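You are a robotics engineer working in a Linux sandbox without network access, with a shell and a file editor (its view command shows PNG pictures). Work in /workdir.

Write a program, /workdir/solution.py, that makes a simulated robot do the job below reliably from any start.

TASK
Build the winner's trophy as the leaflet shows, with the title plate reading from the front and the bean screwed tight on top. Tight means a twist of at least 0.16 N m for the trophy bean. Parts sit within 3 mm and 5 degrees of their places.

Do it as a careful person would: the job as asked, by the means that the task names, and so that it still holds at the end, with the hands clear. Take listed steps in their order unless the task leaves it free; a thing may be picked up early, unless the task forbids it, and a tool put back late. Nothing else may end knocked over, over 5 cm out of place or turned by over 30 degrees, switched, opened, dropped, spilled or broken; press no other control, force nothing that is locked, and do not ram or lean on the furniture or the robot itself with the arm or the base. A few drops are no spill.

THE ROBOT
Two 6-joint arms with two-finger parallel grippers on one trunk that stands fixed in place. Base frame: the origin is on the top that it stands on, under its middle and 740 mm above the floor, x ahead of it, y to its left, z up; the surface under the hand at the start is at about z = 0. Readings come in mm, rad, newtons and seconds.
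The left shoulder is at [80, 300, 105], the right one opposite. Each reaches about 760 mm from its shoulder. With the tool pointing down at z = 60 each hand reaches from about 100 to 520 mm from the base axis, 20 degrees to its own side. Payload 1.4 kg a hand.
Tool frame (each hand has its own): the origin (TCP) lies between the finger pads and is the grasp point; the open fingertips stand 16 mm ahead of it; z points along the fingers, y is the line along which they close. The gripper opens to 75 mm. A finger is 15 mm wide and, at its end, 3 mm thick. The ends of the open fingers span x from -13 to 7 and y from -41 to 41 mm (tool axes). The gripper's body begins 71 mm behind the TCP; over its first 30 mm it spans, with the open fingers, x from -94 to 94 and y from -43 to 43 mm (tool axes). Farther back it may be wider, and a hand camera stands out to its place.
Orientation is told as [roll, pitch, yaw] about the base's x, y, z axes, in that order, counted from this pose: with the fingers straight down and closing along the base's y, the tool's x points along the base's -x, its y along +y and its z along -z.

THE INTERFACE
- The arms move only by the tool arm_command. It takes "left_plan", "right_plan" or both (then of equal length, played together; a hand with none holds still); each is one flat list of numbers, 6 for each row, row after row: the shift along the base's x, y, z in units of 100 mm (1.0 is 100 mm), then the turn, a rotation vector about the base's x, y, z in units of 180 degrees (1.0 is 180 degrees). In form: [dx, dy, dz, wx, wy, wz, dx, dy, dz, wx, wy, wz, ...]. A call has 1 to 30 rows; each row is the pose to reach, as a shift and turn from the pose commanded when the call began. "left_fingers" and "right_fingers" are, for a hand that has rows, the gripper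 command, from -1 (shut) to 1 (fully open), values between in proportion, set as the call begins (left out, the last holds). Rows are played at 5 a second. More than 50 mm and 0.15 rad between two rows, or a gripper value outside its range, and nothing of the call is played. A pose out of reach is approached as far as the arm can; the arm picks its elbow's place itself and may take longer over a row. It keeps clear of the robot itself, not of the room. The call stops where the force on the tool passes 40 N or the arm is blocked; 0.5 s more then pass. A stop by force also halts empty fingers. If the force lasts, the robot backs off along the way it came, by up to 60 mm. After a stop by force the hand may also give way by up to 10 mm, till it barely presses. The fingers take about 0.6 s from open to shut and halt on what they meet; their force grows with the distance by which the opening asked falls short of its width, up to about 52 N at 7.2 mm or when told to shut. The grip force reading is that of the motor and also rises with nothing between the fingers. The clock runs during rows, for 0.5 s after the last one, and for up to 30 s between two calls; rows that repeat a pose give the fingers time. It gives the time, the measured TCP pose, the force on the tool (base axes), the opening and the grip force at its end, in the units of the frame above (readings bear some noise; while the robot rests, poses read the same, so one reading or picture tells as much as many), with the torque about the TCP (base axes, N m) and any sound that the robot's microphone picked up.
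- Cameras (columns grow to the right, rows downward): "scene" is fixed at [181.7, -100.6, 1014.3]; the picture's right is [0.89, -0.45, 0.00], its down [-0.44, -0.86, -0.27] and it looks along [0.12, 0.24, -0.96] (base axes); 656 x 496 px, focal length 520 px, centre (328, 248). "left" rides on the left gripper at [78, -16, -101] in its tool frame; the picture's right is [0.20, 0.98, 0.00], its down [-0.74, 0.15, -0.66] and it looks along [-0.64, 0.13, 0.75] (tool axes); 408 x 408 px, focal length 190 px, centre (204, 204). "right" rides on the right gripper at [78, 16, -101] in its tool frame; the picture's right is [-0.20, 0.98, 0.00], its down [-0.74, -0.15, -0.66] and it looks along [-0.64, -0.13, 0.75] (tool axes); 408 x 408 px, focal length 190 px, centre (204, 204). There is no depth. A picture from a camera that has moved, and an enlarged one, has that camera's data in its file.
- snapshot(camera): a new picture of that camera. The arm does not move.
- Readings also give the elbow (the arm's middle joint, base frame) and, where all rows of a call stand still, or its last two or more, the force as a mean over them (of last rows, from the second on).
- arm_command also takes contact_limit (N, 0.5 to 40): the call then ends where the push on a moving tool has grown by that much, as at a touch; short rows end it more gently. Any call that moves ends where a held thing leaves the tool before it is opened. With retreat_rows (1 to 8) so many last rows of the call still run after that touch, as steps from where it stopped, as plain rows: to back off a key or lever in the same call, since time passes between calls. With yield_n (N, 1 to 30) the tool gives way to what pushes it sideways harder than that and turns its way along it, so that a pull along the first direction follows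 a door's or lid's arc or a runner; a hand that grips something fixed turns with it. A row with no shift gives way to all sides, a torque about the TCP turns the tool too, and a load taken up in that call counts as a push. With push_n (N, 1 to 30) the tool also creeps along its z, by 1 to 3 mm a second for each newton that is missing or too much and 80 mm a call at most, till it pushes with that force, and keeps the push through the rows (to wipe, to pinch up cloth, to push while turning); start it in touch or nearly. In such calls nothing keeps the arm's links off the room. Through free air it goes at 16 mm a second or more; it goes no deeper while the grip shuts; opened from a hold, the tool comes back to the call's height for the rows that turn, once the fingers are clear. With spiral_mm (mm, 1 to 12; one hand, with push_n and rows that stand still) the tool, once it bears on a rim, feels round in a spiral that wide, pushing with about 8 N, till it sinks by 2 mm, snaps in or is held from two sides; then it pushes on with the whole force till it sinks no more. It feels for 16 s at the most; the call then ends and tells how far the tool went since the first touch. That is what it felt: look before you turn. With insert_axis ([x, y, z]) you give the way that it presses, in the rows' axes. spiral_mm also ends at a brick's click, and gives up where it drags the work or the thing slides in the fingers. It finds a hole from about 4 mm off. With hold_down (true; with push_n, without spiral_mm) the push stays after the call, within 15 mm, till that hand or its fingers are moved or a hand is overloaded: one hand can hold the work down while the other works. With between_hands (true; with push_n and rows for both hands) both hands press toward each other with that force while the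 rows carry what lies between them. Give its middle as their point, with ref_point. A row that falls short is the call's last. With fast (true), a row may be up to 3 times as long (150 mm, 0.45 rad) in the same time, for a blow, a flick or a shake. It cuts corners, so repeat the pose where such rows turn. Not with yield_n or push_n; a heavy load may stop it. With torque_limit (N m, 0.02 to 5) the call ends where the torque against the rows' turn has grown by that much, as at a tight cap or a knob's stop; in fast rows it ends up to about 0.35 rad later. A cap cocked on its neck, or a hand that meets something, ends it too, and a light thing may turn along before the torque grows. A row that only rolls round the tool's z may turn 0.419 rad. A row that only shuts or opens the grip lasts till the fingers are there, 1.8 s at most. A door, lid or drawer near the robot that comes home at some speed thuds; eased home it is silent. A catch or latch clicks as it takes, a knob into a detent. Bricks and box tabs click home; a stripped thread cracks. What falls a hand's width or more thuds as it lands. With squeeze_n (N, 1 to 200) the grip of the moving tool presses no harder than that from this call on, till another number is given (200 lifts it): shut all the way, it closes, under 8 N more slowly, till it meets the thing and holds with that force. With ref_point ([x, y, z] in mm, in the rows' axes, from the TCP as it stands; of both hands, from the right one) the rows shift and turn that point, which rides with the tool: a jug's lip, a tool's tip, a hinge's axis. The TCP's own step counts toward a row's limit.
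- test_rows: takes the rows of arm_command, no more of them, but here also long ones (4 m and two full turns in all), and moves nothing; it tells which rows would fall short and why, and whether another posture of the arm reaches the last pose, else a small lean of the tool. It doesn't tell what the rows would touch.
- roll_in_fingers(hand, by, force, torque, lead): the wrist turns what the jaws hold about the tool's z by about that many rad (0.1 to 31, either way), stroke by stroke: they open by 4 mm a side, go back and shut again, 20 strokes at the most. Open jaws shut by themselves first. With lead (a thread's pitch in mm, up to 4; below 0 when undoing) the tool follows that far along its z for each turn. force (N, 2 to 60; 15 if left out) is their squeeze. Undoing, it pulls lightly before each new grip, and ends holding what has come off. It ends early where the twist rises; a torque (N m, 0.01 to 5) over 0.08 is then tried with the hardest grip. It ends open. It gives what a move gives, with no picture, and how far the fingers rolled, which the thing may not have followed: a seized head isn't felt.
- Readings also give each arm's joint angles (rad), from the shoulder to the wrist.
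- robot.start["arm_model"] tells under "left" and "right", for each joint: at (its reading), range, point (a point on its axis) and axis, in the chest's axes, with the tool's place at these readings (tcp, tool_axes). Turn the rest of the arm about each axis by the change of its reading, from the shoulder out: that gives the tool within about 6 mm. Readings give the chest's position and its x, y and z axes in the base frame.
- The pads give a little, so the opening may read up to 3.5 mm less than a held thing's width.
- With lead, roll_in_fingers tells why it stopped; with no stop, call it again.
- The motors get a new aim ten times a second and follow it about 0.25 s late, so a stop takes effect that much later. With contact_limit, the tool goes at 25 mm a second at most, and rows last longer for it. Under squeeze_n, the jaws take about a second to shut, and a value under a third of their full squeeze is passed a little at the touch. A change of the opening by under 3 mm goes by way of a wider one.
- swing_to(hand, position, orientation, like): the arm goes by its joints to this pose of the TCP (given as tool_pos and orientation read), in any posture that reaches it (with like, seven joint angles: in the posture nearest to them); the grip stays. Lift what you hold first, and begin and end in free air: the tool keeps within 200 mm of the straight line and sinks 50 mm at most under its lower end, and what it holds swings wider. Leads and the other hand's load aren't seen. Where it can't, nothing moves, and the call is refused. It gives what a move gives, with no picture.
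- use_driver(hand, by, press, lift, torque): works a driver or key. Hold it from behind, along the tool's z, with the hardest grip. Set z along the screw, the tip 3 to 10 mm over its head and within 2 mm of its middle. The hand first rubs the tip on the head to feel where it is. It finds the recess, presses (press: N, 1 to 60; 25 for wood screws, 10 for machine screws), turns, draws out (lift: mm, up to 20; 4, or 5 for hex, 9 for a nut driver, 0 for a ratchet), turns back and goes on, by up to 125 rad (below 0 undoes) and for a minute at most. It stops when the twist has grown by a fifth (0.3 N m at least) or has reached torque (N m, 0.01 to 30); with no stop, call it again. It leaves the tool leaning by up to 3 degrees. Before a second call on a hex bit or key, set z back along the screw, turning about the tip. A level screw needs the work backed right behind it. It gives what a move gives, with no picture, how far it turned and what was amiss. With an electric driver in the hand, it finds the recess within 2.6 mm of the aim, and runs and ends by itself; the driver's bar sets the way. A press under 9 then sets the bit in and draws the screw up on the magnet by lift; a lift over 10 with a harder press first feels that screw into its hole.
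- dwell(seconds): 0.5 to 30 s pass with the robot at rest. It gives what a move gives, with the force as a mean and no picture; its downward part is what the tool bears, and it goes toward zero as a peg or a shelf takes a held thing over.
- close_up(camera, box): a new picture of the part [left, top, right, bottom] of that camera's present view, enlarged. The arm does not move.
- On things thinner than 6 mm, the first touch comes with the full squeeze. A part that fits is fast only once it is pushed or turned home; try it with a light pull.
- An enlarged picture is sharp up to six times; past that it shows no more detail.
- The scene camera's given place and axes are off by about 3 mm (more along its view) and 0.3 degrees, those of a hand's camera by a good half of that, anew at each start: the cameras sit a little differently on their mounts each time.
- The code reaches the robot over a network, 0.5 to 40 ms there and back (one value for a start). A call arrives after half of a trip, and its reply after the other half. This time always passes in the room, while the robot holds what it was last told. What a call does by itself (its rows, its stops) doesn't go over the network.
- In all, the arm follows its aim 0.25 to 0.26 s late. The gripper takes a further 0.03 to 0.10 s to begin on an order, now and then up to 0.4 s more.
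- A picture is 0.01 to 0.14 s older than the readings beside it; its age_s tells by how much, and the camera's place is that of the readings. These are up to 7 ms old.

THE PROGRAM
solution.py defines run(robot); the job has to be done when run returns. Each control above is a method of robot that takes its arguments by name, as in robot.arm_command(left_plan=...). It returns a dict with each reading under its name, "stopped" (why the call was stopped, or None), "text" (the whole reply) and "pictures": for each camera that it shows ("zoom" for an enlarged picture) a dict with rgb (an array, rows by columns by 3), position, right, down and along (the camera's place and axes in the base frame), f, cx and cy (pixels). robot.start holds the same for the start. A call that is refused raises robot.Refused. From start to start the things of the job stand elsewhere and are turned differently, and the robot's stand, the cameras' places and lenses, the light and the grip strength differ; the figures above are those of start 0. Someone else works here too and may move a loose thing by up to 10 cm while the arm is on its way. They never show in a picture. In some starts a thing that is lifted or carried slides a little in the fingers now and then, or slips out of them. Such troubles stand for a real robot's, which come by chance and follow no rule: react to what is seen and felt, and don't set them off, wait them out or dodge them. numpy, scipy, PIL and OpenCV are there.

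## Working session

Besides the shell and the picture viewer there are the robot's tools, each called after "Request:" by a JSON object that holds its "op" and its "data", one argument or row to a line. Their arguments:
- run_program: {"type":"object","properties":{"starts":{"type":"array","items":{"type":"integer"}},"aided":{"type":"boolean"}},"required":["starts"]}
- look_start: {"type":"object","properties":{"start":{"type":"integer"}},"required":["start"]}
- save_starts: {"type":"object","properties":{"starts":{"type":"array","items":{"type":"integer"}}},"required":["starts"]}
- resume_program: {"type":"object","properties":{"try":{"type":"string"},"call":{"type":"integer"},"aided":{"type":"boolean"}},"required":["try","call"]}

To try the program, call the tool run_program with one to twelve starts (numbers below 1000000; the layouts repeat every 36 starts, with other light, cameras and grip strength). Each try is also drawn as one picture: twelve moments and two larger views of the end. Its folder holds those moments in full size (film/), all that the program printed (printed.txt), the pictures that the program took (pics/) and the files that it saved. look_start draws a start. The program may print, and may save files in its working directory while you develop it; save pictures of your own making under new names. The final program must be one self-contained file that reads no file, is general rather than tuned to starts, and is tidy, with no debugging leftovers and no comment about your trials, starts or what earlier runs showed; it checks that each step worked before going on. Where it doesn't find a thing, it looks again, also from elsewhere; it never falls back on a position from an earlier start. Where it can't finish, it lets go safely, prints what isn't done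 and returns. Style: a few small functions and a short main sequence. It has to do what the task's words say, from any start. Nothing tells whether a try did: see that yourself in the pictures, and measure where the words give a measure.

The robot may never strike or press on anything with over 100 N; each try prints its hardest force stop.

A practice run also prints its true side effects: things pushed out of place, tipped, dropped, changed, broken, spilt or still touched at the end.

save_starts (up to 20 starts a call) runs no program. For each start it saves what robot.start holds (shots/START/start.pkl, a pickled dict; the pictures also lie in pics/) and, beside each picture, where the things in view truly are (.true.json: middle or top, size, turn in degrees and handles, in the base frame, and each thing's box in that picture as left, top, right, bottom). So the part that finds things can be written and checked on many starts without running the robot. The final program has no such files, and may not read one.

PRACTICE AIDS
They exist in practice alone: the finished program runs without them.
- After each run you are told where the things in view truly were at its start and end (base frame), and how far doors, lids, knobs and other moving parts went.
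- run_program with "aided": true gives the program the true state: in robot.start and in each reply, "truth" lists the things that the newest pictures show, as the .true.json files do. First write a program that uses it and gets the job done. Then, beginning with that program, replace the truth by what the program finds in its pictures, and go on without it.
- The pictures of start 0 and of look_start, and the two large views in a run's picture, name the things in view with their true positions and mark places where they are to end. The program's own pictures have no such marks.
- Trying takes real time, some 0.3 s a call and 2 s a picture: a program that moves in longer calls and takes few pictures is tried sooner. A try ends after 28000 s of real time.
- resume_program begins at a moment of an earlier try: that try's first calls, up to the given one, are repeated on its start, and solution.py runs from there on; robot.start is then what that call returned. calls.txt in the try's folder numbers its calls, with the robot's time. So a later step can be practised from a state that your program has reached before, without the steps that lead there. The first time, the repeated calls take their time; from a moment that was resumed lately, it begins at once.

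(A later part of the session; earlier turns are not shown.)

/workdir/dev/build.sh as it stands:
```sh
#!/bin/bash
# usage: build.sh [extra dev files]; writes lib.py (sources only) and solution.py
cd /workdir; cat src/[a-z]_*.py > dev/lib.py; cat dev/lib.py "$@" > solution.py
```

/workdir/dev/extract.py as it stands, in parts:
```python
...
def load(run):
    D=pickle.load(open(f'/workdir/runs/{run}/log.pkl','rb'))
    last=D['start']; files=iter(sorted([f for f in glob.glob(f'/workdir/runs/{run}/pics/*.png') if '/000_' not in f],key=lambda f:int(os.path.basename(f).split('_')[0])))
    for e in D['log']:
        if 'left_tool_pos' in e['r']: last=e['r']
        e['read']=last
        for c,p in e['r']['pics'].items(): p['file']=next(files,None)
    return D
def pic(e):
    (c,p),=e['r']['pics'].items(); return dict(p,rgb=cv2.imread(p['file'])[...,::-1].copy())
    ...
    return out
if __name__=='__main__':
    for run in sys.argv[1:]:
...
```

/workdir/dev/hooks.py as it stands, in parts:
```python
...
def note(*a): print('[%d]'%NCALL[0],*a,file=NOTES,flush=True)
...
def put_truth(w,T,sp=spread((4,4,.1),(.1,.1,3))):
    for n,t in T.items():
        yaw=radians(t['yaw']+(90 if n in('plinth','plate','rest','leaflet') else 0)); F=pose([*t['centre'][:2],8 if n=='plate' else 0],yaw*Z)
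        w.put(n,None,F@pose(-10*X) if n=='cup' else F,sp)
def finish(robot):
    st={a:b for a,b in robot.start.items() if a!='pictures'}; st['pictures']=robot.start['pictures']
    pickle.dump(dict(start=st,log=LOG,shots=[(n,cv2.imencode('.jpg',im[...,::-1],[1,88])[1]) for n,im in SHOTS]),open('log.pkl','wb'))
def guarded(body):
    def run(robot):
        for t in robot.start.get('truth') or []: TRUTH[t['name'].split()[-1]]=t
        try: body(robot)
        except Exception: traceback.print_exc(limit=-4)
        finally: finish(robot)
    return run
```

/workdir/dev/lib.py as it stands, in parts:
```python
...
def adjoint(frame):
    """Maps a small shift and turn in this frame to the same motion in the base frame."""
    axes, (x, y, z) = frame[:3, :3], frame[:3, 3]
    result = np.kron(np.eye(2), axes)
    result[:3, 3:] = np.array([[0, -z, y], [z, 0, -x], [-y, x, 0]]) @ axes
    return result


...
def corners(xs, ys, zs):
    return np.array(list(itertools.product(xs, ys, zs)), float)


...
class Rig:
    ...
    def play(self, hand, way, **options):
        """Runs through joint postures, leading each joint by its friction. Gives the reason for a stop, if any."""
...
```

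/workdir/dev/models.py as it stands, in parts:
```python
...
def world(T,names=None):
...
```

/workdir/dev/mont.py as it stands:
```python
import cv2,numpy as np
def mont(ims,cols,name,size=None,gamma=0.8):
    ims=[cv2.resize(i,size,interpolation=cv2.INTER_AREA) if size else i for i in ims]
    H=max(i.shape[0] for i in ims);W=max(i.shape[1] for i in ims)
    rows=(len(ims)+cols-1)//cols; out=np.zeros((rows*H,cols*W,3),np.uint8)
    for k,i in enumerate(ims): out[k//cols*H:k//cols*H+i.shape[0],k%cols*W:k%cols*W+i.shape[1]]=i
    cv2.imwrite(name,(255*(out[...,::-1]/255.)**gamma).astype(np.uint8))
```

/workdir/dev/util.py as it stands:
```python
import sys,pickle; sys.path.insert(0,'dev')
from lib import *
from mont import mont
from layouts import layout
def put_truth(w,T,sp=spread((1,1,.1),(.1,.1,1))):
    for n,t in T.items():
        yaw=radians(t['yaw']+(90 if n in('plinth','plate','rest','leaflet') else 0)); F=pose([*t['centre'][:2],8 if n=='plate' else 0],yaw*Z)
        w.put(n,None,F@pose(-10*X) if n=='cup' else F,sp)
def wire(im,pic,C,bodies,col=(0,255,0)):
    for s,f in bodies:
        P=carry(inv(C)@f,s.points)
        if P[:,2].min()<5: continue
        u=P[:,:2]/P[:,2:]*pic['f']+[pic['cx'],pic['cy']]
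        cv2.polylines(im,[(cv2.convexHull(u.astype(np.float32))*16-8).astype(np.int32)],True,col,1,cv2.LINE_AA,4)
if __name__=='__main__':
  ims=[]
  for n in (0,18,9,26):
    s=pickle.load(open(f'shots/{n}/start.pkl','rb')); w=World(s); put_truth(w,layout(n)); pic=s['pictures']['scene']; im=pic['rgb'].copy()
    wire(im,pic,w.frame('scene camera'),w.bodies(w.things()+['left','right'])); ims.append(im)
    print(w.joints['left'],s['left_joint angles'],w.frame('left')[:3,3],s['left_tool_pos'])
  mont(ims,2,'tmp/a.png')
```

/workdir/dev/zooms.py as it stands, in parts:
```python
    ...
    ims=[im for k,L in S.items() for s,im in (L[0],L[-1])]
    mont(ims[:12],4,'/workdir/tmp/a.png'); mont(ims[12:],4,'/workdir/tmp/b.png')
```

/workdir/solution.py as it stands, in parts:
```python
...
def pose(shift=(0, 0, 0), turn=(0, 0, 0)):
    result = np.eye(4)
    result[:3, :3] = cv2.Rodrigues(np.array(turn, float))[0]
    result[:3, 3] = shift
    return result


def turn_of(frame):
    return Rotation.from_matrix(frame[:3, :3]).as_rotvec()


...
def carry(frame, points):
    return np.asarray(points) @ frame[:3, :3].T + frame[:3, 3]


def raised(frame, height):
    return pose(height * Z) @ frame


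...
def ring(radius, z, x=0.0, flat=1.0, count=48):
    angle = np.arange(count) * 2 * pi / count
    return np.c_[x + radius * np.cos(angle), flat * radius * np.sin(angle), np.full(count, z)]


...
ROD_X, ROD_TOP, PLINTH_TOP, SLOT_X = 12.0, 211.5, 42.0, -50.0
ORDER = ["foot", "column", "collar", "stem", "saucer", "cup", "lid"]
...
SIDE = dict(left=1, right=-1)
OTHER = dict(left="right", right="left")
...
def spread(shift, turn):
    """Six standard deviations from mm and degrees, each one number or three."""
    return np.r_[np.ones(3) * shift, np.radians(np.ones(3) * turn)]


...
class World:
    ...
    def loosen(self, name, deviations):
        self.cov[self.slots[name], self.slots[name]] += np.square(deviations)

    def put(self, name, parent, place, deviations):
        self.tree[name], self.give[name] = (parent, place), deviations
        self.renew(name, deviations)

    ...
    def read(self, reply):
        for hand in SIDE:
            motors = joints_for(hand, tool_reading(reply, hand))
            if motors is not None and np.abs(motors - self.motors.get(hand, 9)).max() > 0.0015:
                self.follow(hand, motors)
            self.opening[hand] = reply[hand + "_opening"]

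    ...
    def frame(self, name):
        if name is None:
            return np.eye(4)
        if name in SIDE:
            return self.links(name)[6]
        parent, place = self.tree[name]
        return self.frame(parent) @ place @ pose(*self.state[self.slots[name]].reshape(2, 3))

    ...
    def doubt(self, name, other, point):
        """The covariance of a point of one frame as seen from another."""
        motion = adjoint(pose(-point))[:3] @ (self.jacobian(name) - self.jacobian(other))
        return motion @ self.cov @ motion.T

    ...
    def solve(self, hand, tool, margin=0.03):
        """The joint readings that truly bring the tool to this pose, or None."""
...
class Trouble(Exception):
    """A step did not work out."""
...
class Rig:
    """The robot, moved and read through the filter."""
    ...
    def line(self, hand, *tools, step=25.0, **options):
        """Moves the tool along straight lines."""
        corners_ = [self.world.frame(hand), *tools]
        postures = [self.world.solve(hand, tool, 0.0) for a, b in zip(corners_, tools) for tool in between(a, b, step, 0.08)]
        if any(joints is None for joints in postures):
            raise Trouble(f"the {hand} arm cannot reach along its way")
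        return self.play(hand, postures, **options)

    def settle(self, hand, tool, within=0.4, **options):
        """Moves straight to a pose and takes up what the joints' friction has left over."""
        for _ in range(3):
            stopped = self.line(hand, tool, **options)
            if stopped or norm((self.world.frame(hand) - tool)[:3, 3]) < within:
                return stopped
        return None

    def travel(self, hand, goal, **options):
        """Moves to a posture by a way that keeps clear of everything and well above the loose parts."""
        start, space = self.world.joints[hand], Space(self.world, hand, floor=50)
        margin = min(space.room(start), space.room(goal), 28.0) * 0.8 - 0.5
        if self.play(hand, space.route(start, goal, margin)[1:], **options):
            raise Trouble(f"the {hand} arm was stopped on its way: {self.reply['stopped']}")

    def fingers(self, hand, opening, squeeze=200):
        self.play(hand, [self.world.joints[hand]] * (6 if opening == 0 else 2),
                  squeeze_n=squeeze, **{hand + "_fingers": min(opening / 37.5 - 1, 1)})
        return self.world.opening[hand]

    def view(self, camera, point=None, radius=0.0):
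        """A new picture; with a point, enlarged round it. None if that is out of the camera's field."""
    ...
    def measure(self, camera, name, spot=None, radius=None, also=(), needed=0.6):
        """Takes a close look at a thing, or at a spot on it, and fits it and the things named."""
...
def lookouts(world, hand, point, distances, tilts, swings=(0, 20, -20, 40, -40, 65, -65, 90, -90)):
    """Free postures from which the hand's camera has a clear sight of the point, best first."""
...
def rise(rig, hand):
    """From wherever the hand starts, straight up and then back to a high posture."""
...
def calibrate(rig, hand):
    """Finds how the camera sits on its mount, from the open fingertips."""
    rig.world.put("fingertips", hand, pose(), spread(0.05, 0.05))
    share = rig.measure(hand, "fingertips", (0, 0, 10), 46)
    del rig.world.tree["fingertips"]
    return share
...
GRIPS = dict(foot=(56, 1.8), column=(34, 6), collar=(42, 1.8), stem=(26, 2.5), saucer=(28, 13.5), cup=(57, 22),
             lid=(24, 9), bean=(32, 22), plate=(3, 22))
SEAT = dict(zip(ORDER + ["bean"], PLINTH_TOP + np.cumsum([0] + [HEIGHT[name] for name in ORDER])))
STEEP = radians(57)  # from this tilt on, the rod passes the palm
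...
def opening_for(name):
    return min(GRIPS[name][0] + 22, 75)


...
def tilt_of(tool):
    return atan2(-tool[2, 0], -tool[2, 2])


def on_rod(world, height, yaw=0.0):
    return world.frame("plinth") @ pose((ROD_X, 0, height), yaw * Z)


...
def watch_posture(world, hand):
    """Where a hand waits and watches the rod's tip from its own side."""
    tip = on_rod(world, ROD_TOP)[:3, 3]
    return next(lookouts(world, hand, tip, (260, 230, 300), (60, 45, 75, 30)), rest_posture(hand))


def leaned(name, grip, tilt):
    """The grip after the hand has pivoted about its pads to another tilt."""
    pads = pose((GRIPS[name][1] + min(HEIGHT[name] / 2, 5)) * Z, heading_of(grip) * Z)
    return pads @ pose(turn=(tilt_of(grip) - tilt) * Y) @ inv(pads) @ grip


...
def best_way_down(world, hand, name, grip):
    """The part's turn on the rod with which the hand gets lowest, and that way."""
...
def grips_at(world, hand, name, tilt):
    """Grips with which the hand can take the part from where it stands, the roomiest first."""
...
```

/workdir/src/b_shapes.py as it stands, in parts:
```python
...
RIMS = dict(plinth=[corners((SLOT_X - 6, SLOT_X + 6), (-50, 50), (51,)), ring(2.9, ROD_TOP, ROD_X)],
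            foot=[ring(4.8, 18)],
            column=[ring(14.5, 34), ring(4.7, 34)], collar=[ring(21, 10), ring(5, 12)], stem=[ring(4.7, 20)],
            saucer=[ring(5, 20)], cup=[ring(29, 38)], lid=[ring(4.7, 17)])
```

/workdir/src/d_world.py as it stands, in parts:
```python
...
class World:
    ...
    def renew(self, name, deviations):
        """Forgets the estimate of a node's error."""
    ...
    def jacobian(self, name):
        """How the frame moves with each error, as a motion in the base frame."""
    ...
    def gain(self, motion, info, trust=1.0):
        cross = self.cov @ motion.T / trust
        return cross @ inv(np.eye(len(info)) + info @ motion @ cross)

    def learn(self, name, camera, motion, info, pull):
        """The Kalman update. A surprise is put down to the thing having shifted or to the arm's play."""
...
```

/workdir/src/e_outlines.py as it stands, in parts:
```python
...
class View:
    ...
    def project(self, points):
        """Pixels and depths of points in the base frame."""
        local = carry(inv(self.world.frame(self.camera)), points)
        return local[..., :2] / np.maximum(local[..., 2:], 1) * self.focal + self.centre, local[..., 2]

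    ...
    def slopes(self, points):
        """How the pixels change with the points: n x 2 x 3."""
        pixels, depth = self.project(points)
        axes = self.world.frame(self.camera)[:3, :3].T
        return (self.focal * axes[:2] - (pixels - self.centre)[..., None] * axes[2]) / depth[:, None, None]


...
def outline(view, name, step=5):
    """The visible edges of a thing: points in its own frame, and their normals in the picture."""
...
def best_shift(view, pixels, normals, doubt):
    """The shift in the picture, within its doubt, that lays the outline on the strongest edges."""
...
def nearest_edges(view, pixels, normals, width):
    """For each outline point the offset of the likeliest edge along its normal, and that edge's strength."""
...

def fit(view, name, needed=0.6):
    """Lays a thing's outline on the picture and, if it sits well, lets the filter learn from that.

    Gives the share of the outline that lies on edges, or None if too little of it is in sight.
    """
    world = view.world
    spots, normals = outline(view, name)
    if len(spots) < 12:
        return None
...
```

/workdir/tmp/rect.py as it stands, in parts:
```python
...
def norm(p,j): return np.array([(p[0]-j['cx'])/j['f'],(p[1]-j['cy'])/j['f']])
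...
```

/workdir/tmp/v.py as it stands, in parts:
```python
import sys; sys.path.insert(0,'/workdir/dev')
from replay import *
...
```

```bash
cd /workdir; cat > dev/m1.py <<'E'
def force(rig,h): return np.array(rig.reply.get(h+'_mean force',rig.reply[h+'_contact_force']))
def off(w,name,target): return carry(inv(target),w.frame(name)[:3,3])
def look_rod(rig,hand,name,z=ROD_TOP,radius=32):
    for cam in (hand,OTHER[hand]):
        rig.measure(cam,'plinth',(ROD_X,0,z),radius,also=[name],needed=.5)
def pick(rig,hand,name,grip):
    w=rig.world
    rig.travel(hand,w.solve(hand,raised(w.frame(name)@grip,70)),squeeze_n=200,**{hand+'_fingers':opening_for(name)/37.5-1})
    w.loosen(name,spread((1,1,0),(0,0,.5)))
    if not (rig.measure(hand,name) or 0)>.6:
        rig.view(hand); rig.view('scene'); t=TRUTH[name]; note('again',t); put_truth(w,{name:t})
        raise Trouble('moved')
    if name in ORDER and name!='cup':
        pass
    note('descend',rig.line(hand,raised(w.frame(name)@grip,12),contact_limit=15),force(rig,hand))
    rig.measure(hand,name)
    note('settle',rig.settle(hand,w.frame(name)@grip,contact_limit=15),force(rig,hand),'miss',(w.frame(hand)-w.frame(name)@grip)[:3,3])
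    rig.measure(hand,name); note('miss',(w.frame(hand)-w.frame(name)@grip)[:3,3])
    note('closed',name,rig.fingers(hand,0,20),rig.reply[hand+'_grip_force'],force(rig,hand))
    held=inv(w.frame(hand))@w.frame(name); mid=carry(held,(0,0,GRIPS[name][1]+5)); held[1,3]-=mid[1]
    w.put(name,hand,held,spread(1.2,1.5))
    rig.line(hand,raised(w.frame(hand),70)); note('lifted',w.opening[hand],force(rig,hand))
    rig.measure(hand,name); note('in hand',w.state[w.slots[name]]*[1,1,1,57,57,57])
def thread(rig,hand,name,yaw,way):
    w=rig.world; grip=lambda: inv(w.frame(name))@w.frame(hand)
    rig.travel(hand,w.solve(hand,on_rod(w,ROD_TOP+15,yaw)@grip()))
    w.loosen('plinth',spread((.4,.4,0),(0,0,.2)))
    look_rod(rig,hand,name); note('first miss',off(w,name,on_rod(w,ROD_TOP+15)))
    for k in range(4):
        rig.settle(hand,on_rod(w,ROD_TOP+4,yaw)@grip(),.3); note('thinks',off(w,name,on_rod(w,ROD_TOP+4)))
        look_rod(rig,hand,name); m=off(w,name,on_rod(w,ROD_TOP+4)); note('miss',m,'sd',np.sqrt(np.diag(w.doubt(name,'plinth',w.frame(name)[:3,3]))),'inhand',w.state[w.slots[name]]*[1,1,1,57,57,57],force(rig,hand))
        if norm(m[:2])<.6: break
    s=rig.line(hand,on_rod(w,ROD_TOP-20,yaw)@grip(),step=4,contact_limit=8); note('entered',s,off(w,name,on_rod(w,ROD_TOP)),force(rig,hand))
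    look_rod(rig,hand,name,ROD_TOP-10); note('on rod',off(w,name,on_rod(w,ROD_TOP)))
    if s: raise Trouble('missed')
    for (h0,g0),(h1,g1) in zip(way,way[1:]):
        if h0==h1:
            note('lower',rig.line(hand,on_rod(w,h0,yaw)@grip(),contact_limit=15),force(rig,hand))
            note('light',rig.fingers(hand,0,6))
            g=grip(); t0=tilt_of(g); note('pivot',rig.line(hand,*[on_rod(w,h0,yaw)@leaned(name,g,t) for t in np.linspace(t0,STEEP,6)[1:]]),force(rig,hand),w.opening[hand])
            w.put(name,hand,inv(leaned(name,g,STEEP)),spread(1,2))
            rig.measure(hand,name); rig.measure(OTHER[hand],name); note('pivoted',w.state[w.slots[name]]*[1,1,1,57,57,57]); w.put(name,hand,inv(w.frame(hand))@on_rod(w,off(w,name,on_rod(w,0))[2],yaw),spread(1,2))
    note('lower',rig.line(hand,on_rod(w,way[-1][0]+1,yaw)@grip(),contact_limit=15),force(rig,hand),off(w,name,on_rod(w,SEAT[name])))
    rig.measure(hand,name); note('seen',off(w,name,on_rod(w,SEAT[name])))
    rig.fingers(hand,GRIPS[name][0]+12)
    w.put(name,'plinth',pose((ROD_X,0,SEAT[name]),yaw*Z),spread((.4,.4,1),(.3,.3,3)))
    t=w.frame(hand); rig.line(hand,t@pose(-55*Z)); rig.travel(hand,WATCH[hand])
    rig.measure(hand,name,also=['plinth']); note('seated',w.state[w.slots[name]]*[1,1,1,57,57,57],TRUTH[name],TRUTH['plinth'])
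def slot(w,z): return w.frame('plinth')@pose((SLOT_X,0,z))
def plate(rig):
    w=rig.world; hand='left'; name='plate'
    (room,g),=grips_at(w,hand,name,radians(10))[:1]
    pick(rig,hand,name,g); grip=lambda: inv(w.frame(name))@w.frame(hand)
    rig.travel(hand,w.solve(hand,slot(w,75)@grip()))
    for k,z in enumerate((75,56,56,56,56)):
        if k: rig.settle(hand,slot(w,z)@grip(),.3)
        for cam in (hand,OTHER[hand],'scene'): rig.measure(cam,'plinth',(SLOT_X,0,60),58,also=[name],needed=.5)
        m=off(w,name,slot(w,z)); a=turn_of(inv(slot(w,z))@w.frame(name))*57; note('miss',m,a,'sd',np.sqrt(np.diag(w.doubt(name,'plinth',w.frame(name)[:3,3]))),'inhand',w.state[w.slots[name]]*[1,1,1,57,57,57])
        if k and norm(m[:2])<.6 and abs(a[2])<.6: break
    note('insert',rig.line(hand,slot(w,41)@grip(),step=3,contact_limit=8),off(w,name,slot(w,42)),force(rig,hand))
    for cam in (hand,OTHER[hand]): rig.measure(cam,'plinth',(SLOT_X,0,60),58,also=[name],needed=.5)
    note('in slot',off(w,name,slot(w,42)))
    rig.fingers(hand,14); w.put(name,'plinth',pose((SLOT_X,0,43)),spread((.3,.7,1.5),(1,2,.3)))
    rig.line(hand,raised(w.frame(hand),50)@pose(-10*Z)); rig.travel(hand,WATCH[hand])
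    rig.measure(hand,name,also=['plinth']); note('seated',w.state[w.slots[name]]*[1,1,1,57,57,57],TRUTH[name])
WATCH={}
def begin(robot):
    rig=Rig(robot); w=rig.world
    for h in SIDE: note('cal',calibrate(rig,h),w.state[w.slots[h+' camera']])
    for h in SIDE: rise(rig,h)
    rig.view('scene'); [rig.view(h) for h in SIDE]
    put_truth(w,TRUTH); rig.measure('scene','plinth')
    for h in SIDE:
        w.put('x',None,pose(),spread(1,1)); del w.tree['x']
        rig.travel(h,next(lookouts(w,h,w.frame('plinth')[:3,3]+60*Z,(330,300,360),(30,45,20))))
        rig.measure(h,'plinth',(0,0,80),150,also=ORDER+['bean'])
        WATCH[h]=watch_posture(w,h); rig.travel(h,WATCH[h]); rig.measure(h,'plinth',(ROD_X,0,ROD_TOP-15),40,needed=.5)
    return rig
def stack(rig,names):
    w=rig.world
    for name in names:
        for attempt in range(3):
            plans=[]
            for hand in SIDE:
                for tilt in (35,28,42,22):
                    G=grips_at(w,hand,name,radians(tilt))
                    if G:
                        yaw,way=best_way_down(w,hand,name,G[0][1])
                        if way: plans.append((way[-1][0]-G[0][0]+norm(w.frame(name)[:2,3]-(60,300*SIDE[hand]))/100,hand,G[0][1],yaw,way)); break
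            _,hand,grip,yaw,way=min(plans,key=lambda p:p[0]); note('=====',name,hand,'tilt',tilt_of(grip)*57.3,'ends',way[-1][0]-SEAT[name])
            try: pick(rig,hand,name,grip)
            except Trouble as e:
                if str(e)!='moved': raise
                continue
            thread(rig,hand,name,yaw,way); break
        pickle.dump((w,rig.lead,WATCH,NCALL[0]),open('state_%s.pkl'%name,'wb'))
def body(robot):
    rig=begin(robot); note('===== plate'); plate(rig); stack(rig,ORDER)
run=guarded(body)
E
dev/build.sh dev/hooks.py dev/m1.py; python -c "import ast;ast.parse(open('/workdir/solution.py').read())"
```

```text
(no output)
```

Request:
{"op": "run_program", "data": {
  "starts": [4],
  "aided": true
}}

```text
start 4: the program ran to its end; ended at 36 s after 27 calls; force stops 0; side effects: trophy plate is still touched; picture: runs/015_start4/film.png
truly, at the start (base frame, mm): title plate middle [368.0, 276.0, 26.0], turned -95.0 degrees; trophy foot middle [474.0, -68.0, 9.0], turned 172.0 degrees; trophy column middle [300.0, 223.0, 17.0], turned -68.0 degrees; trophy collar middle [379.0, -88.0, 6.0], turned 57.0 degrees; trophy stem middle [421.0, 87.0, 10.0], turned 166.0 degrees; trophy saucer middle [354.0, -346.0, 10.0], turned -143.0 degrees; trophy cup middle [502.0, 201.0, 19.0], turned -106.0 degrees; trophy lid middle [260.0, -143.0, 9.0], turned -75.0 degrees; trophy bean middle [409.0, -247.0, 29.0], turned -104.0 degrees; plate rest middle [368.0, 276.0, 9.0], turned -95.0 degrees; trophy plinth middle [290.0, 50.0, 105.0], turned -90.0 degrees; leaflet middle [663.0, -30.0, 133.0], turned -88.0 degrees
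truly, at the end (base frame, mm): title plate middle [369.0, 276.0, 93.0], turned -96.0 degrees; trophy foot middle [474.0, -68.0, 9.0], turned 172.0 degrees; trophy column middle [300.0, 223.0, 17.0], turned -68.0 degrees; trophy collar middle [379.0, -88.0, 6.0], turned 57.0 degrees; trophy stem middle [421.0, 87.0, 10.0], turned 166.0 degrees; trophy saucer middle [354.0, -346.0, 10.0], turned -143.0 degrees; trophy cup middle [502.0, 201.0, 19.0], turned -106.0 degrees; trophy bean middle [409.0, -247.0, 29.0], turned -104.0 degrees; plate rest middle [366.0, 276.0, 9.0], turned -96.0 degrees; trophy plinth middle [290.0, 50.0, 105.0], turned -90.0 degrees; leaflet middle [663.0, -30.0, 133.0], turned -88.0 degrees
Traceback (most recent call last):
  File "solution.py", line 918, in plate
    rig.travel(hand,w.solve(hand,slot(w,75)@grip()))
    ~~~~~~~~~~^^^^^^^^^^^^^^^^^^^^^^^^^^^^^^^^^^^^^^
  File "solution.py", line 655, in travel
    if self.play(hand, space.route(start, goal, margin)[1:], **options):
                       ~~~~~~~~~~~^^^^^^^^^^^^^^^^^^^^^
  File "solution.py", line 579, in route
    rest = min(other, key=lambda w: norm(w[-1] - way[-1]))
  File "solution.py", line 579, in <lambda>
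    rest = min(other, key=lambda w: norm(w[-1] - way[-1]))
                                         ~~~~~~^~~~~~~~~
TypeError: unsupported operand type(s) for -: 'NoneType' and 'float'
```

```bash
cd /workdir; cat runs/015_start4/notes.txt; cat > dev/shots.py <<'E'
import sys,pickle,cv2,numpy as np; sys.path.insert(0,'/workdir/dev')
from mont import mont
D=pickle.load(open(f'/workdir/runs/{sys.argv[1]}/log.pkl','rb')); lo,hi=int(sys.argv[2]),int(sys.argv[3]); cols=int(sys.argv[4]) if len(sys.argv)>4 else 4; sz=1440//cols
only=[int(a) for a in sys.argv[5:]]
ims=[]
for n,j in D['shots']:
    if lo<=n<=hi and (not only or n in only):
        im=cv2.imdecode(j,1)[...,::-1].copy(); im=cv2.resize(im,(sz,sz*im.shape[0]//im.shape[1]),interpolation=cv2.INTER_AREA); cv2.putText(im,str(n),(4,18),0,.6,(255,255,0),2); ims.append(im)
print(len(ims)); mont(ims[:cols*cols],cols,'/workdir/tmp/a.png',gamma=.7)
E
python dev/shots.py 015_start4 0 100
```

```text
[1]    fit left fingertips share 0.99 side 1.4 depth 2.3 (d 136 f 525)
[1] cal 0.9864864864864865 [-0.13 -0.85 -2.36  0.   -0.   -0.  ]
[2]    fit right fingertips share 1.00 side 2.2 depth -1.8 (d 137 f 528)
[2] cal 1.0 [-0.79  1.58  1.98 -0.   -0.    0.  ]
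[8]    fit scene plinth share 0.98 side 4.2 depth 1.7 (d 1032 f 1291)
[10]    fit left plinth share 0.67 side 32.5 depth 8.9 (d 367 f 302)
[10]    fit left foot share 0.93 side 2.1 depth 0.9 (d 543 f 302)
[10]    fit left collar share 0.97 side 1.6 depth -1.8 (d 495 f 302)
[10]    fit left stem share 1.00 side 3.5 depth 3.7 (d 448 f 302)
[10]    fit left saucer share 0.80 side 8.9 depth -3.7 (d 664 f 302)
[10]    fit left lid share 0.91 side 1.2 depth 0.5 (d 474 f 302)
[10]    fit left bean share 1.00 side 3.0 depth 0.8 (d 604 f 302)
[12]    fit left plinth share 0.92 side 1.1 depth 0.2 (d 363 f 983)
[14]    fit right plinth share 0.81 side 11.6 depth 2.2 (d 366 f 296)
[14]    fit right foot share 1.00 side 5.2 depth 2.5 (d 445 f 296)
[14]    fit right column share 0.97 side 3.1 depth -3.0 (d 474 f 296)
[14]    fit right collar share 0.94 side 2.7 depth 1.1 (d 380 f 296)
[14]    fit right stem share 1.00 side 3.1 depth -0.6 (d 457 f 296)
[14]    fit right cup share 0.97 side 0.3 depth 0.8 (d 569 f 296)
[16]    fit right plinth share 0.98 side 1.9 depth 0.2 (d 364 f 983)
[16] ===== plate
[18]    fit left plate share 0.94 side 5.9 depth 5.3 (d 200 f 498)
[19] descend None [-0.8  0.6  1.1]
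[20]    fit left plate share 0.93 side 3.9 depth -5.9 (d 152 f 488)
[23] settle None [-0.7  0.8  0.7] miss [ 0.7  -0.63  0.8 ]
[24]    fit left plate share 0.92 side 1.5 depth -1.5 (d 145 f 471)
[24] miss [ 0.39 -0.82 -1.33]
[25] closed plate 2.4 29.1 [-1.2   0.22  0.55]
[26] lifted 2.4 [-0.3  0.1 -3.3]
[27]    fit left plate share 0.84 side 3.6 depth -1.5 (d 143 f 459)
[27] in hand [ 0.22 -2.7  -1.25  2.6   0.6  -1.35]
11
```

View /workdir/tmp/a.png

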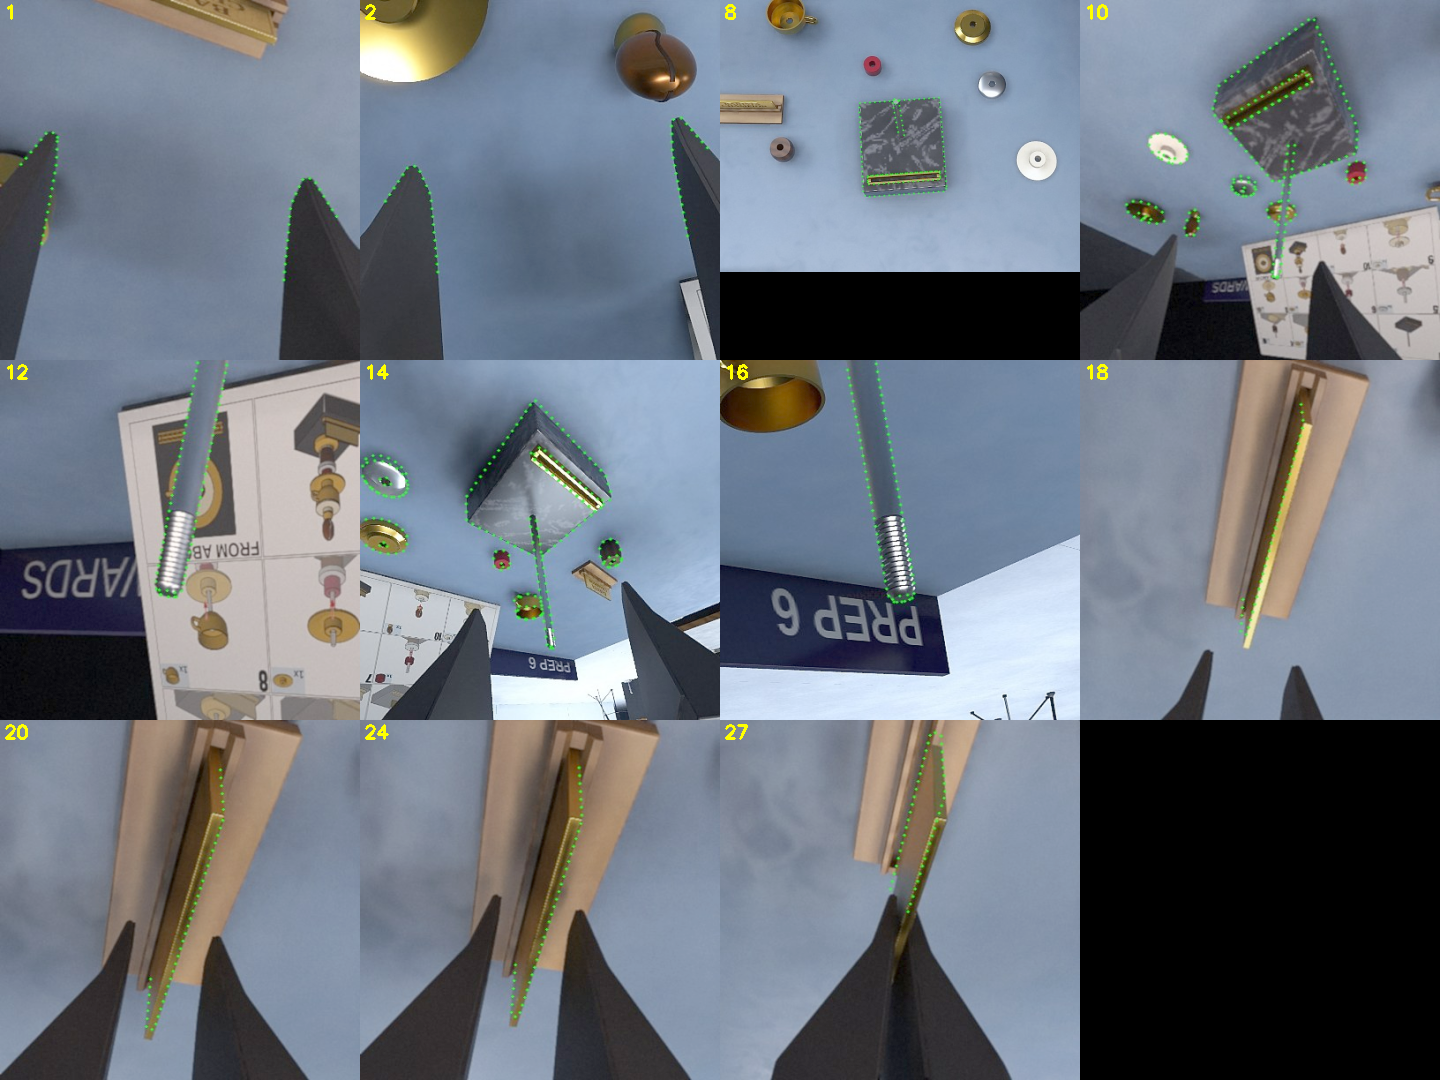

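```bash
cd /workdir; cat > dev/ov.py <<'E'
import sys; sys.path.insert(0,'dev')
from extract import *
def edges3(im,p,C,frame,spans,col):
    P=carry(inv(C)@frame,corners(*spans)); u=(P[:,:2]/P[:,2:]*p['f']+[p['cx'],p['cy']])*2
    for i in range(8):
        for b in (1,2,4):
            if not i&b: cv2.line(im,tuple((u[i]*16-8).astype(int)),tuple((u[i|b]*16-8).astype(int)),col,1,cv2.LINE_AA,4)
if __name__=='__main__':
    D=load('015_start4'); ims=[]
    for e in D['log']:
        if e['n'] in (18,27):
            p=pic(e); im=cv2.resize((255*(p['rgb']/255.)**.7).astype(np.uint8),None,fx=2,fy=2,interpolation=cv2.INTER_CUBIC); ims.append(im[:,150:650])
    for e in D['log']:
        if e['n'] in (18,):
            p=pic(e); im=cv2.resize((255*(p['rgb']/255.)**.7).astype(np.uint8),None,fx=2,fy=2,interpolation=cv2.INTER_CUBIC); T=e['tree']; C=T['left camera'][1]
            edges3(im,p,C,T['plate'][1],((-1.5,1.5),(-45,45),(0,36)),(0,255,0)); edges3(im,p,C,T['rest'][1],((-22,22),(-52,52),(0,7)),(255,0,0)); ims.append(im[:,150:650])
    mont(ims,3,'tmp/a.png',gamma=1)
E
python dev/ov.py
```

```text
(no output)
```

View /workdir/tmp/a.png

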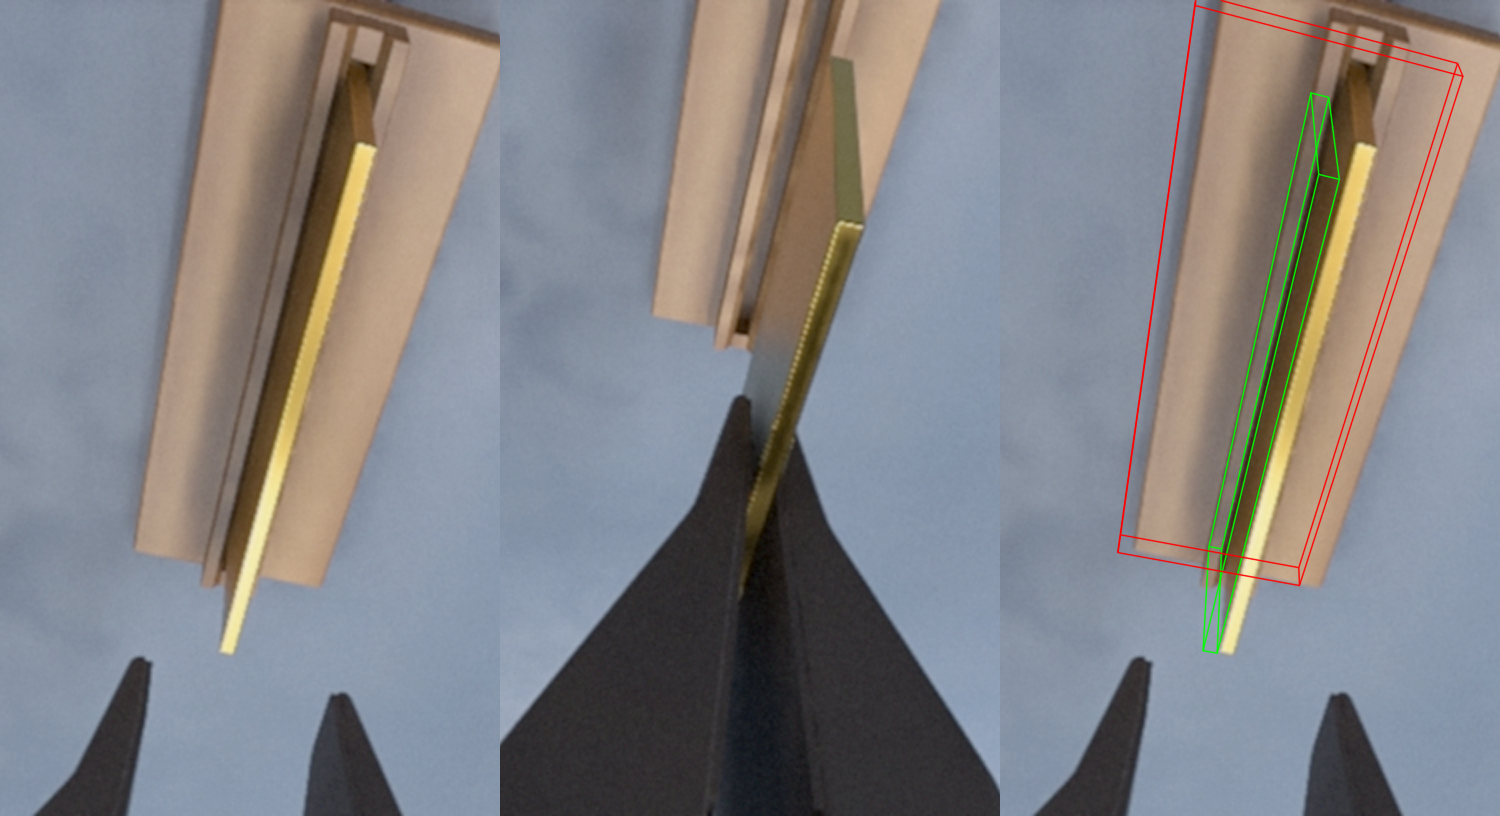

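```bash
cd /workdir; python - <<'E'
s=open('src/b_shapes.py').read()
s=s.replace('''            foot=[ring(4.8, 18)],
''','''            plate=[corners((-1.5, 1.5), ys, zs) for ys, zs in (((-45, 45), (36,)), ((45,), (0, 36)), ((-45,), (0, 36)))],
            foot=[ring(4.8, 18)],
''')
open('src/b_shapes.py','w').write(s)
s=open('dev/hooks.py').read()
s=s.replace("        w.put(n,None,F@pose(-10*X) if n=='cup' else F,sp)\n","        w.put(n,None,F@pose(-10*X) if n=='cup' else F,sp)\n    if 'rest' in T: w.put('plate','rest',pose(8*Z),spread((.3,.7,.2),(.1,1,.2)))\n")
open('dev/hooks.py','w').write(s)
s=open('dev/m1.py').read()
s=s.replace("""    w.loosen(name,spread((1,1,0),(0,0,.5)))
    if not (rig.measure(hand,name) or 0)>.6:""","""    look=lambda: rig.measure(hand,'rest',also=[name]) if name=='plate' else rig.measure(hand,name)
    w.loosen('rest' if name=='plate' else name,spread((1,1,0),(0,0,.5)))
    if not (look() or 0)>.6:""")
s=s.replace("""force(rig,hand))
    rig.measure(hand,name)
    note('settle'""","""force(rig,hand))
    look()
    note('settle'""").replace("    rig.measure(hand,name); note('miss',(w.frame(hand)","    look(); note('miss',(w.frame(hand)")
s=s.replace("(room,g),=grips_at(w,hand,name,radians(10))[:1]","g=next(g for r,g in grips_at(w,hand,name,radians(10)) if w.solve(hand,slot(w,75)@g) is not None)")
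open('dev/m1.py','w').write(s)
E
cat > dev/fake.py <<'E'
"""replays a recorded run through solution.py: python dev/fake.py RUN  -> runs/fake/{notes.txt,log.pkl}"""
import sys,os; sys.path.insert(0,'/workdir/dev')
from extract import load,pic
class Fake:
    class Refused(Exception): pass
    def __init__(s,run):
        s.D=load(run); s.start=s.D['start']; s.log=s.D['log']; s.i=0; s.last=s.start
    def __getattr__(s,control):
        def f(**k):
            if s.i>=len(s.log): raise SystemExit('end of record')
            e=s.log[s.i]
            if control in('snapshot','close_up'):
                while not e['r']['pics']:
                    s.i+=1; s.last=e['r']; RIG[0].world.read(e['r']); RIG[0].reply=e['r']
                    if s.i>=len(s.log): raise SystemExit('end of record')
                    e=s.log[s.i]
                if e['args']['camera']!=k['camera']: raise SystemExit('diverged at %d'%e['n'])
                s.i+=1; p=pic(e); G['NCALL'][0]=e['n']-1; return dict(e['r'],pictures={'zoom':p,k['camera']:p})
            if e['r']['pics']: return dict(s.last,stopped=None)
            s.i+=1; s.last=e['r']; G['NCALL'][0]=e['n']-1; return dict(e['r'])
        return f
os.makedirs('/workdir/runs/fake',exist_ok=True); r=Fake(sys.argv[1]); os.chdir('/workdir/runs/fake'); G={}; RIG=[None]
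exec(compile(open('/workdir/solution.py').read(),'solution.py','exec'),G)
_i=G['Rig'].__init__
def init(s,robot): _i(s,robot); RIG[0]=s
G['Rig'].__init__=init
G['run'](r)
E
dev/build.sh dev/hooks.py dev/m1.py; python dev/fake.py 015_start4; tail -n 16 runs/fake/notes.txt; python dev/shots.py fake 17 100 2
```

```text
[10]    fit left collar share 0.97 side 1.6 depth -1.8 (d 495 f 302)
[10]    fit left stem share 1.00 side 3.5 depth 3.7 (d 448 f 302)
[10]    fit left saucer share 0.80 side 8.9 depth -3.7 (d 664 f 302)
[10]    fit left lid share 0.91 side 1.2 depth 0.5 (d 474 f 302)
[10]    fit left bean share 1.00 side 3.0 depth 0.8 (d 604 f 302)
[12]    fit left plinth share 0.92 side 1.1 depth 0.2 (d 363 f 983)
[14]    fit right plinth share 0.81 side 11.6 depth 2.2 (d 366 f 296)
[14]    fit right foot share 1.00 side 5.2 depth 2.5 (d 445 f 296)
[14]    fit right column share 0.97 side 3.1 depth -3.0 (d 474 f 296)
[14]    fit right collar share 0.94 side 2.7 depth 1.1 (d 380 f 296)
[14]    fit right stem share 1.00 side 3.1 depth -0.6 (d 457 f 296)
[14]    fit right cup share 0.97 side 0.3 depth 0.8 (d 569 f 296)
[16]    fit right plinth share 0.98 side 1.9 depth 0.2 (d 364 f 983)
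[16] ===== plate
[18]    fit left rest share 0.84 side 4.4 depth -3.1 (d 215 f 498)
[18]    fit left plate share 0.87 side 0.8 depth -0.2 (d 198 f 498)
1Traceback (most recent call last):
  File "solution.py", line 965, in body
    rig=begin(robot); note('===== plate'); plate(rig); stack(rig,ORDER)
                                           ~~~~~^^^^^
  File "solution.py", line 920, in plate
    pick(rig,hand,name,g); grip=lambda: inv(w.frame(name))@w.frame(hand)
    ~~~~^^^^^^^^^^^^^^^^^
  File "solution.py", line 882, in pick
    note('descend',rig.line(hand,raised(w.frame(name)@grip,12),contact_limit=15),force(rig,hand))
                   ~~~~~~~~^^^^^^^^^^^^^^^^^^^^^^^^^^^^^^^^^^^^^^^^^^^^^^^^^^^^^
  File "solution.py", line 641, in line
    raise Trouble(f"the {hand} arm cannot reach along its way")
Trouble: the left arm cannot reach along its way
```

View /workdir/tmp/a.png

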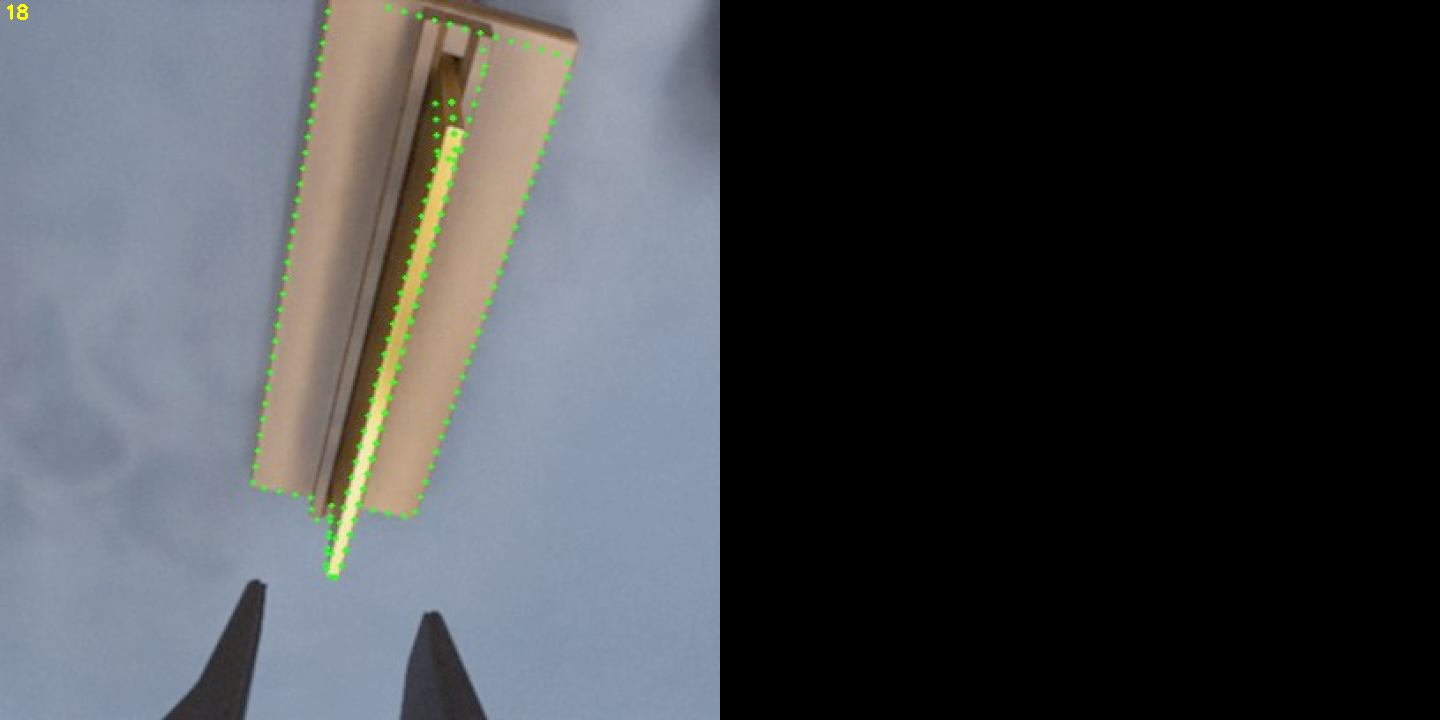

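```bash
cd /workdir; python - <<'E'
s=open('src/e_outlines.py').read()
i=s.index('def fit(view')
s=s[:i]+'''def agreement(normals, good):
    """The share of an outline that lies on edges, in the direction in which it is worst."""
    weights = (normals @ np.linalg.eigh(normals.T @ normals)[1]) ** 2
    return ((good @ weights + 4 * good.mean()) / (weights.sum(0) + 4)).min()


def fit(view, name, needed=0.6):
    """Lays a thing's outline on the picture and, if it sits well, lets the filter learn from that.

    Gives the share of the outline that lies on edges, or None if too little of it is in sight.
    """
    world = view.world
    spots, normals = outline(view, name)
    if len(spots) < 12:
        return None
    points = carry(world.frame(name), spots)
    middle = points.mean(0)
    slope = view.slopes(middle[None])[0]
    per_mm = norm(slope[0])
    doubt = slope @ world.doubt(name, view.camera, middle) @ slope.T + per_mm ** 2 * np.eye(2)
    shift = best_shift(view, view.project(points)[0], normals, 2 * doubt)
    world.renew("picture", np.r_[spread(hypot(0.2, 0.3 / per_mm), 0.2), hypot(0.25, 0.1 * per_mm)])
    prior, own = world.state.copy(), world.slots["picture"]
    finest, width = 1.5 * max(1, per_mm / 4), 0
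    for count in itertools.count():
        if count % 3 == 1:
            spots, normals = outline(view, name)
            if len(spots) < 12:
                world.state = prior
                return None
        motion = np.zeros((7, len(prior)))
        motion[:6] = adjoint(pose(-middle)) @ (world.jacobian(name) - world.jacobian(view.camera))
        motion[:, own] = np.eye(7)
        points = carry(world.frame(name), spots)
        pull = np.einsum("ni,nij->nj", normals, view.slopes(points))
        rows = np.c_[pull, np.cross(points - middle, pull), np.ones(len(pull))]
        if count == 0:
            warp = (rows - normals @ np.linalg.lstsq(normals, rows)[0]) @ motion
            width = np.clip(3 * np.sqrt(((warp @ world.cov) * warp).sum(1).max()), 3 * finest, 10 * finest)
        lead = shift * (count == 0) + normals * (rows @ world.state[own])[:, None]
        offset, strength = nearest_edges(view, view.project(points)[0] + lead, normals, width)
        weight = strength / (1 + (offset / (0.8 * width)) ** 2) ** 2
        weight *= min(1, 20 / (weight.sum() + 1e-9)) / (0.35 * min(width, 3 * finest)) ** 2
        miss = offset + normals @ shift * (count == 0) + rows @ (motion @ (world.state - prior))
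        evidence = motion, rows.T @ (rows * weight[:, None]), rows.T @ (weight * miss)
        world.state = prior + world.gain(*evidence[:2], trust=0.1) @ evidence[2]
        if width == finest:
            break
        width = max(0.85 * width, finest)
    world.state, share = prior, agreement(normals, (np.abs(offset) < 0.8 * width) & (strength > 0.4))
    if share >= needed:
        world.learn(name, view.camera, *evidence)
    return share


'''
open('src/e_outlines.py','w').write(s)
s=open('dev/fake.py').read()
s=s.replace("G['run'](r)","""def line(s,hand,*t,**k):
    try: return _l(s,hand,*t,**k)
    except G['Trouble']: return s.play(hand,[s.world.joints[hand]])
_l=G['Rig'].line; G['Rig'].line=line
G['run'](r)""")
open('dev/fake.py','w').write(s)
E
dev/build.sh dev/hooks.py dev/m1.py; python dev/fake.py 015_start4 2>&1 | tail -n 3; cat runs/fake/notes.txt; python dev/shots.py fake 9 100 3
```

```text
    rest = min(other, key=lambda w: norm(w[-1] - way[-1]))
                                         ~~~~~~^~~~~~~~~
TypeError: unsupported operand type(s) for -: 'NoneType' and 'float'
[1]    fit left fingertips share 0.98 side 1.4 depth 2.3 (d 136 f 525)
[1] cal 0.9800793767472292 [-0.13 -0.85 -2.35  0.   -0.   -0.  ]
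[2]    fit right fingertips share 1.00 side 2.2 depth -1.9 (d 137 f 528)
[2] cal 0.999999999999999 [-0.8   1.56  1.99 -0.   -0.    0.  ]
[8]    fit scene plinth share 0.90 side 3.9 depth -14.3 (d 1032 f 1291)
[10]    fit left plinth share 0.82 side 35.0 depth 5.3 (d 367 f 302)
[10]    fit left foot share 0.88 side 2.8 depth 4.0 (d 540 f 302)
[10]    fit left collar share 0.96 side 0.7 depth -0.3 (d 493 f 302)
[10]    fit left stem share 1.00 side 1.5 depth 1.7 (d 447 f 302)
[10]    fit left saucer share 0.52 side 0.0 depth 0.0 (d 661 f 302)
[10]    fit left lid share 0.84 side 0.7 depth 0.6 (d 470 f 302)
[10]    fit left bean share 1.00 side 1.7 depth 1.4 (d 602 f 302)
[12]    fit left plinth share 0.83 side 3.1 depth 0.8 (d 359 f 983)
[14]    fit right plinth share 0.91 side 12.2 depth 0.9 (d 365 f 296)
[14]    fit right foot share 1.00 side 10.2 depth 1.4 (d 447 f 296)
[14]    fit right column share 1.00 side 6.9 depth -6.7 (d 477 f 296)
[14]    fit right collar share 0.87 side 2.3 depth 1.3 (d 380 f 296)
[14]    fit right stem share 1.00 side 1.2 depth -0.3 (d 456 f 296)
[14]    fit right cup share 0.92 side 2.7 depth 1.8 (d 568 f 296)
[16]    fit right plinth share 0.87 side 5.8 depth 2.5 (d 362 f 983)
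[16] ===== plate
[18]    fit left rest share 0.96 side 5.4 depth -2.9 (d 211 f 498)
[18]    fit left plate share 0.96 side 1.2 depth -1.1 (d 194 f 498)
[19] descend None [-0.8  0.6  1.1]
[20]    fit left rest share 0.92 side 2.1 depth 0.2 (d 154 f 488)
[20]    fit left plate share 0.97 side 0.4 depth -0.6 (d 141 f 488)
[24] settle None [-0.7  0.8  0.7] miss [ 0.23  2.21 -6.34]
[24]    fit left rest share 0.92 side 0.7 depth -0.5 (d 152 f 471)
[24]    fit left plate share 0.95 side 0.2 depth -0.7 (d 138 f 471)
[24] miss [-0.05  3.64 -6.65]
[25] closed plate 2.4 29.1 [-1.2   0.22  0.55]
[26] lifted 2.4 [-0.3  0.1 -3.3]
[27]    fit left plate share 0.72 side 2.3 depth -0.9 (d 137 f 459)
[27] in hand [ 1.15 -2.95 -0.9  -2.69 -2.37 -0.44]
8
```

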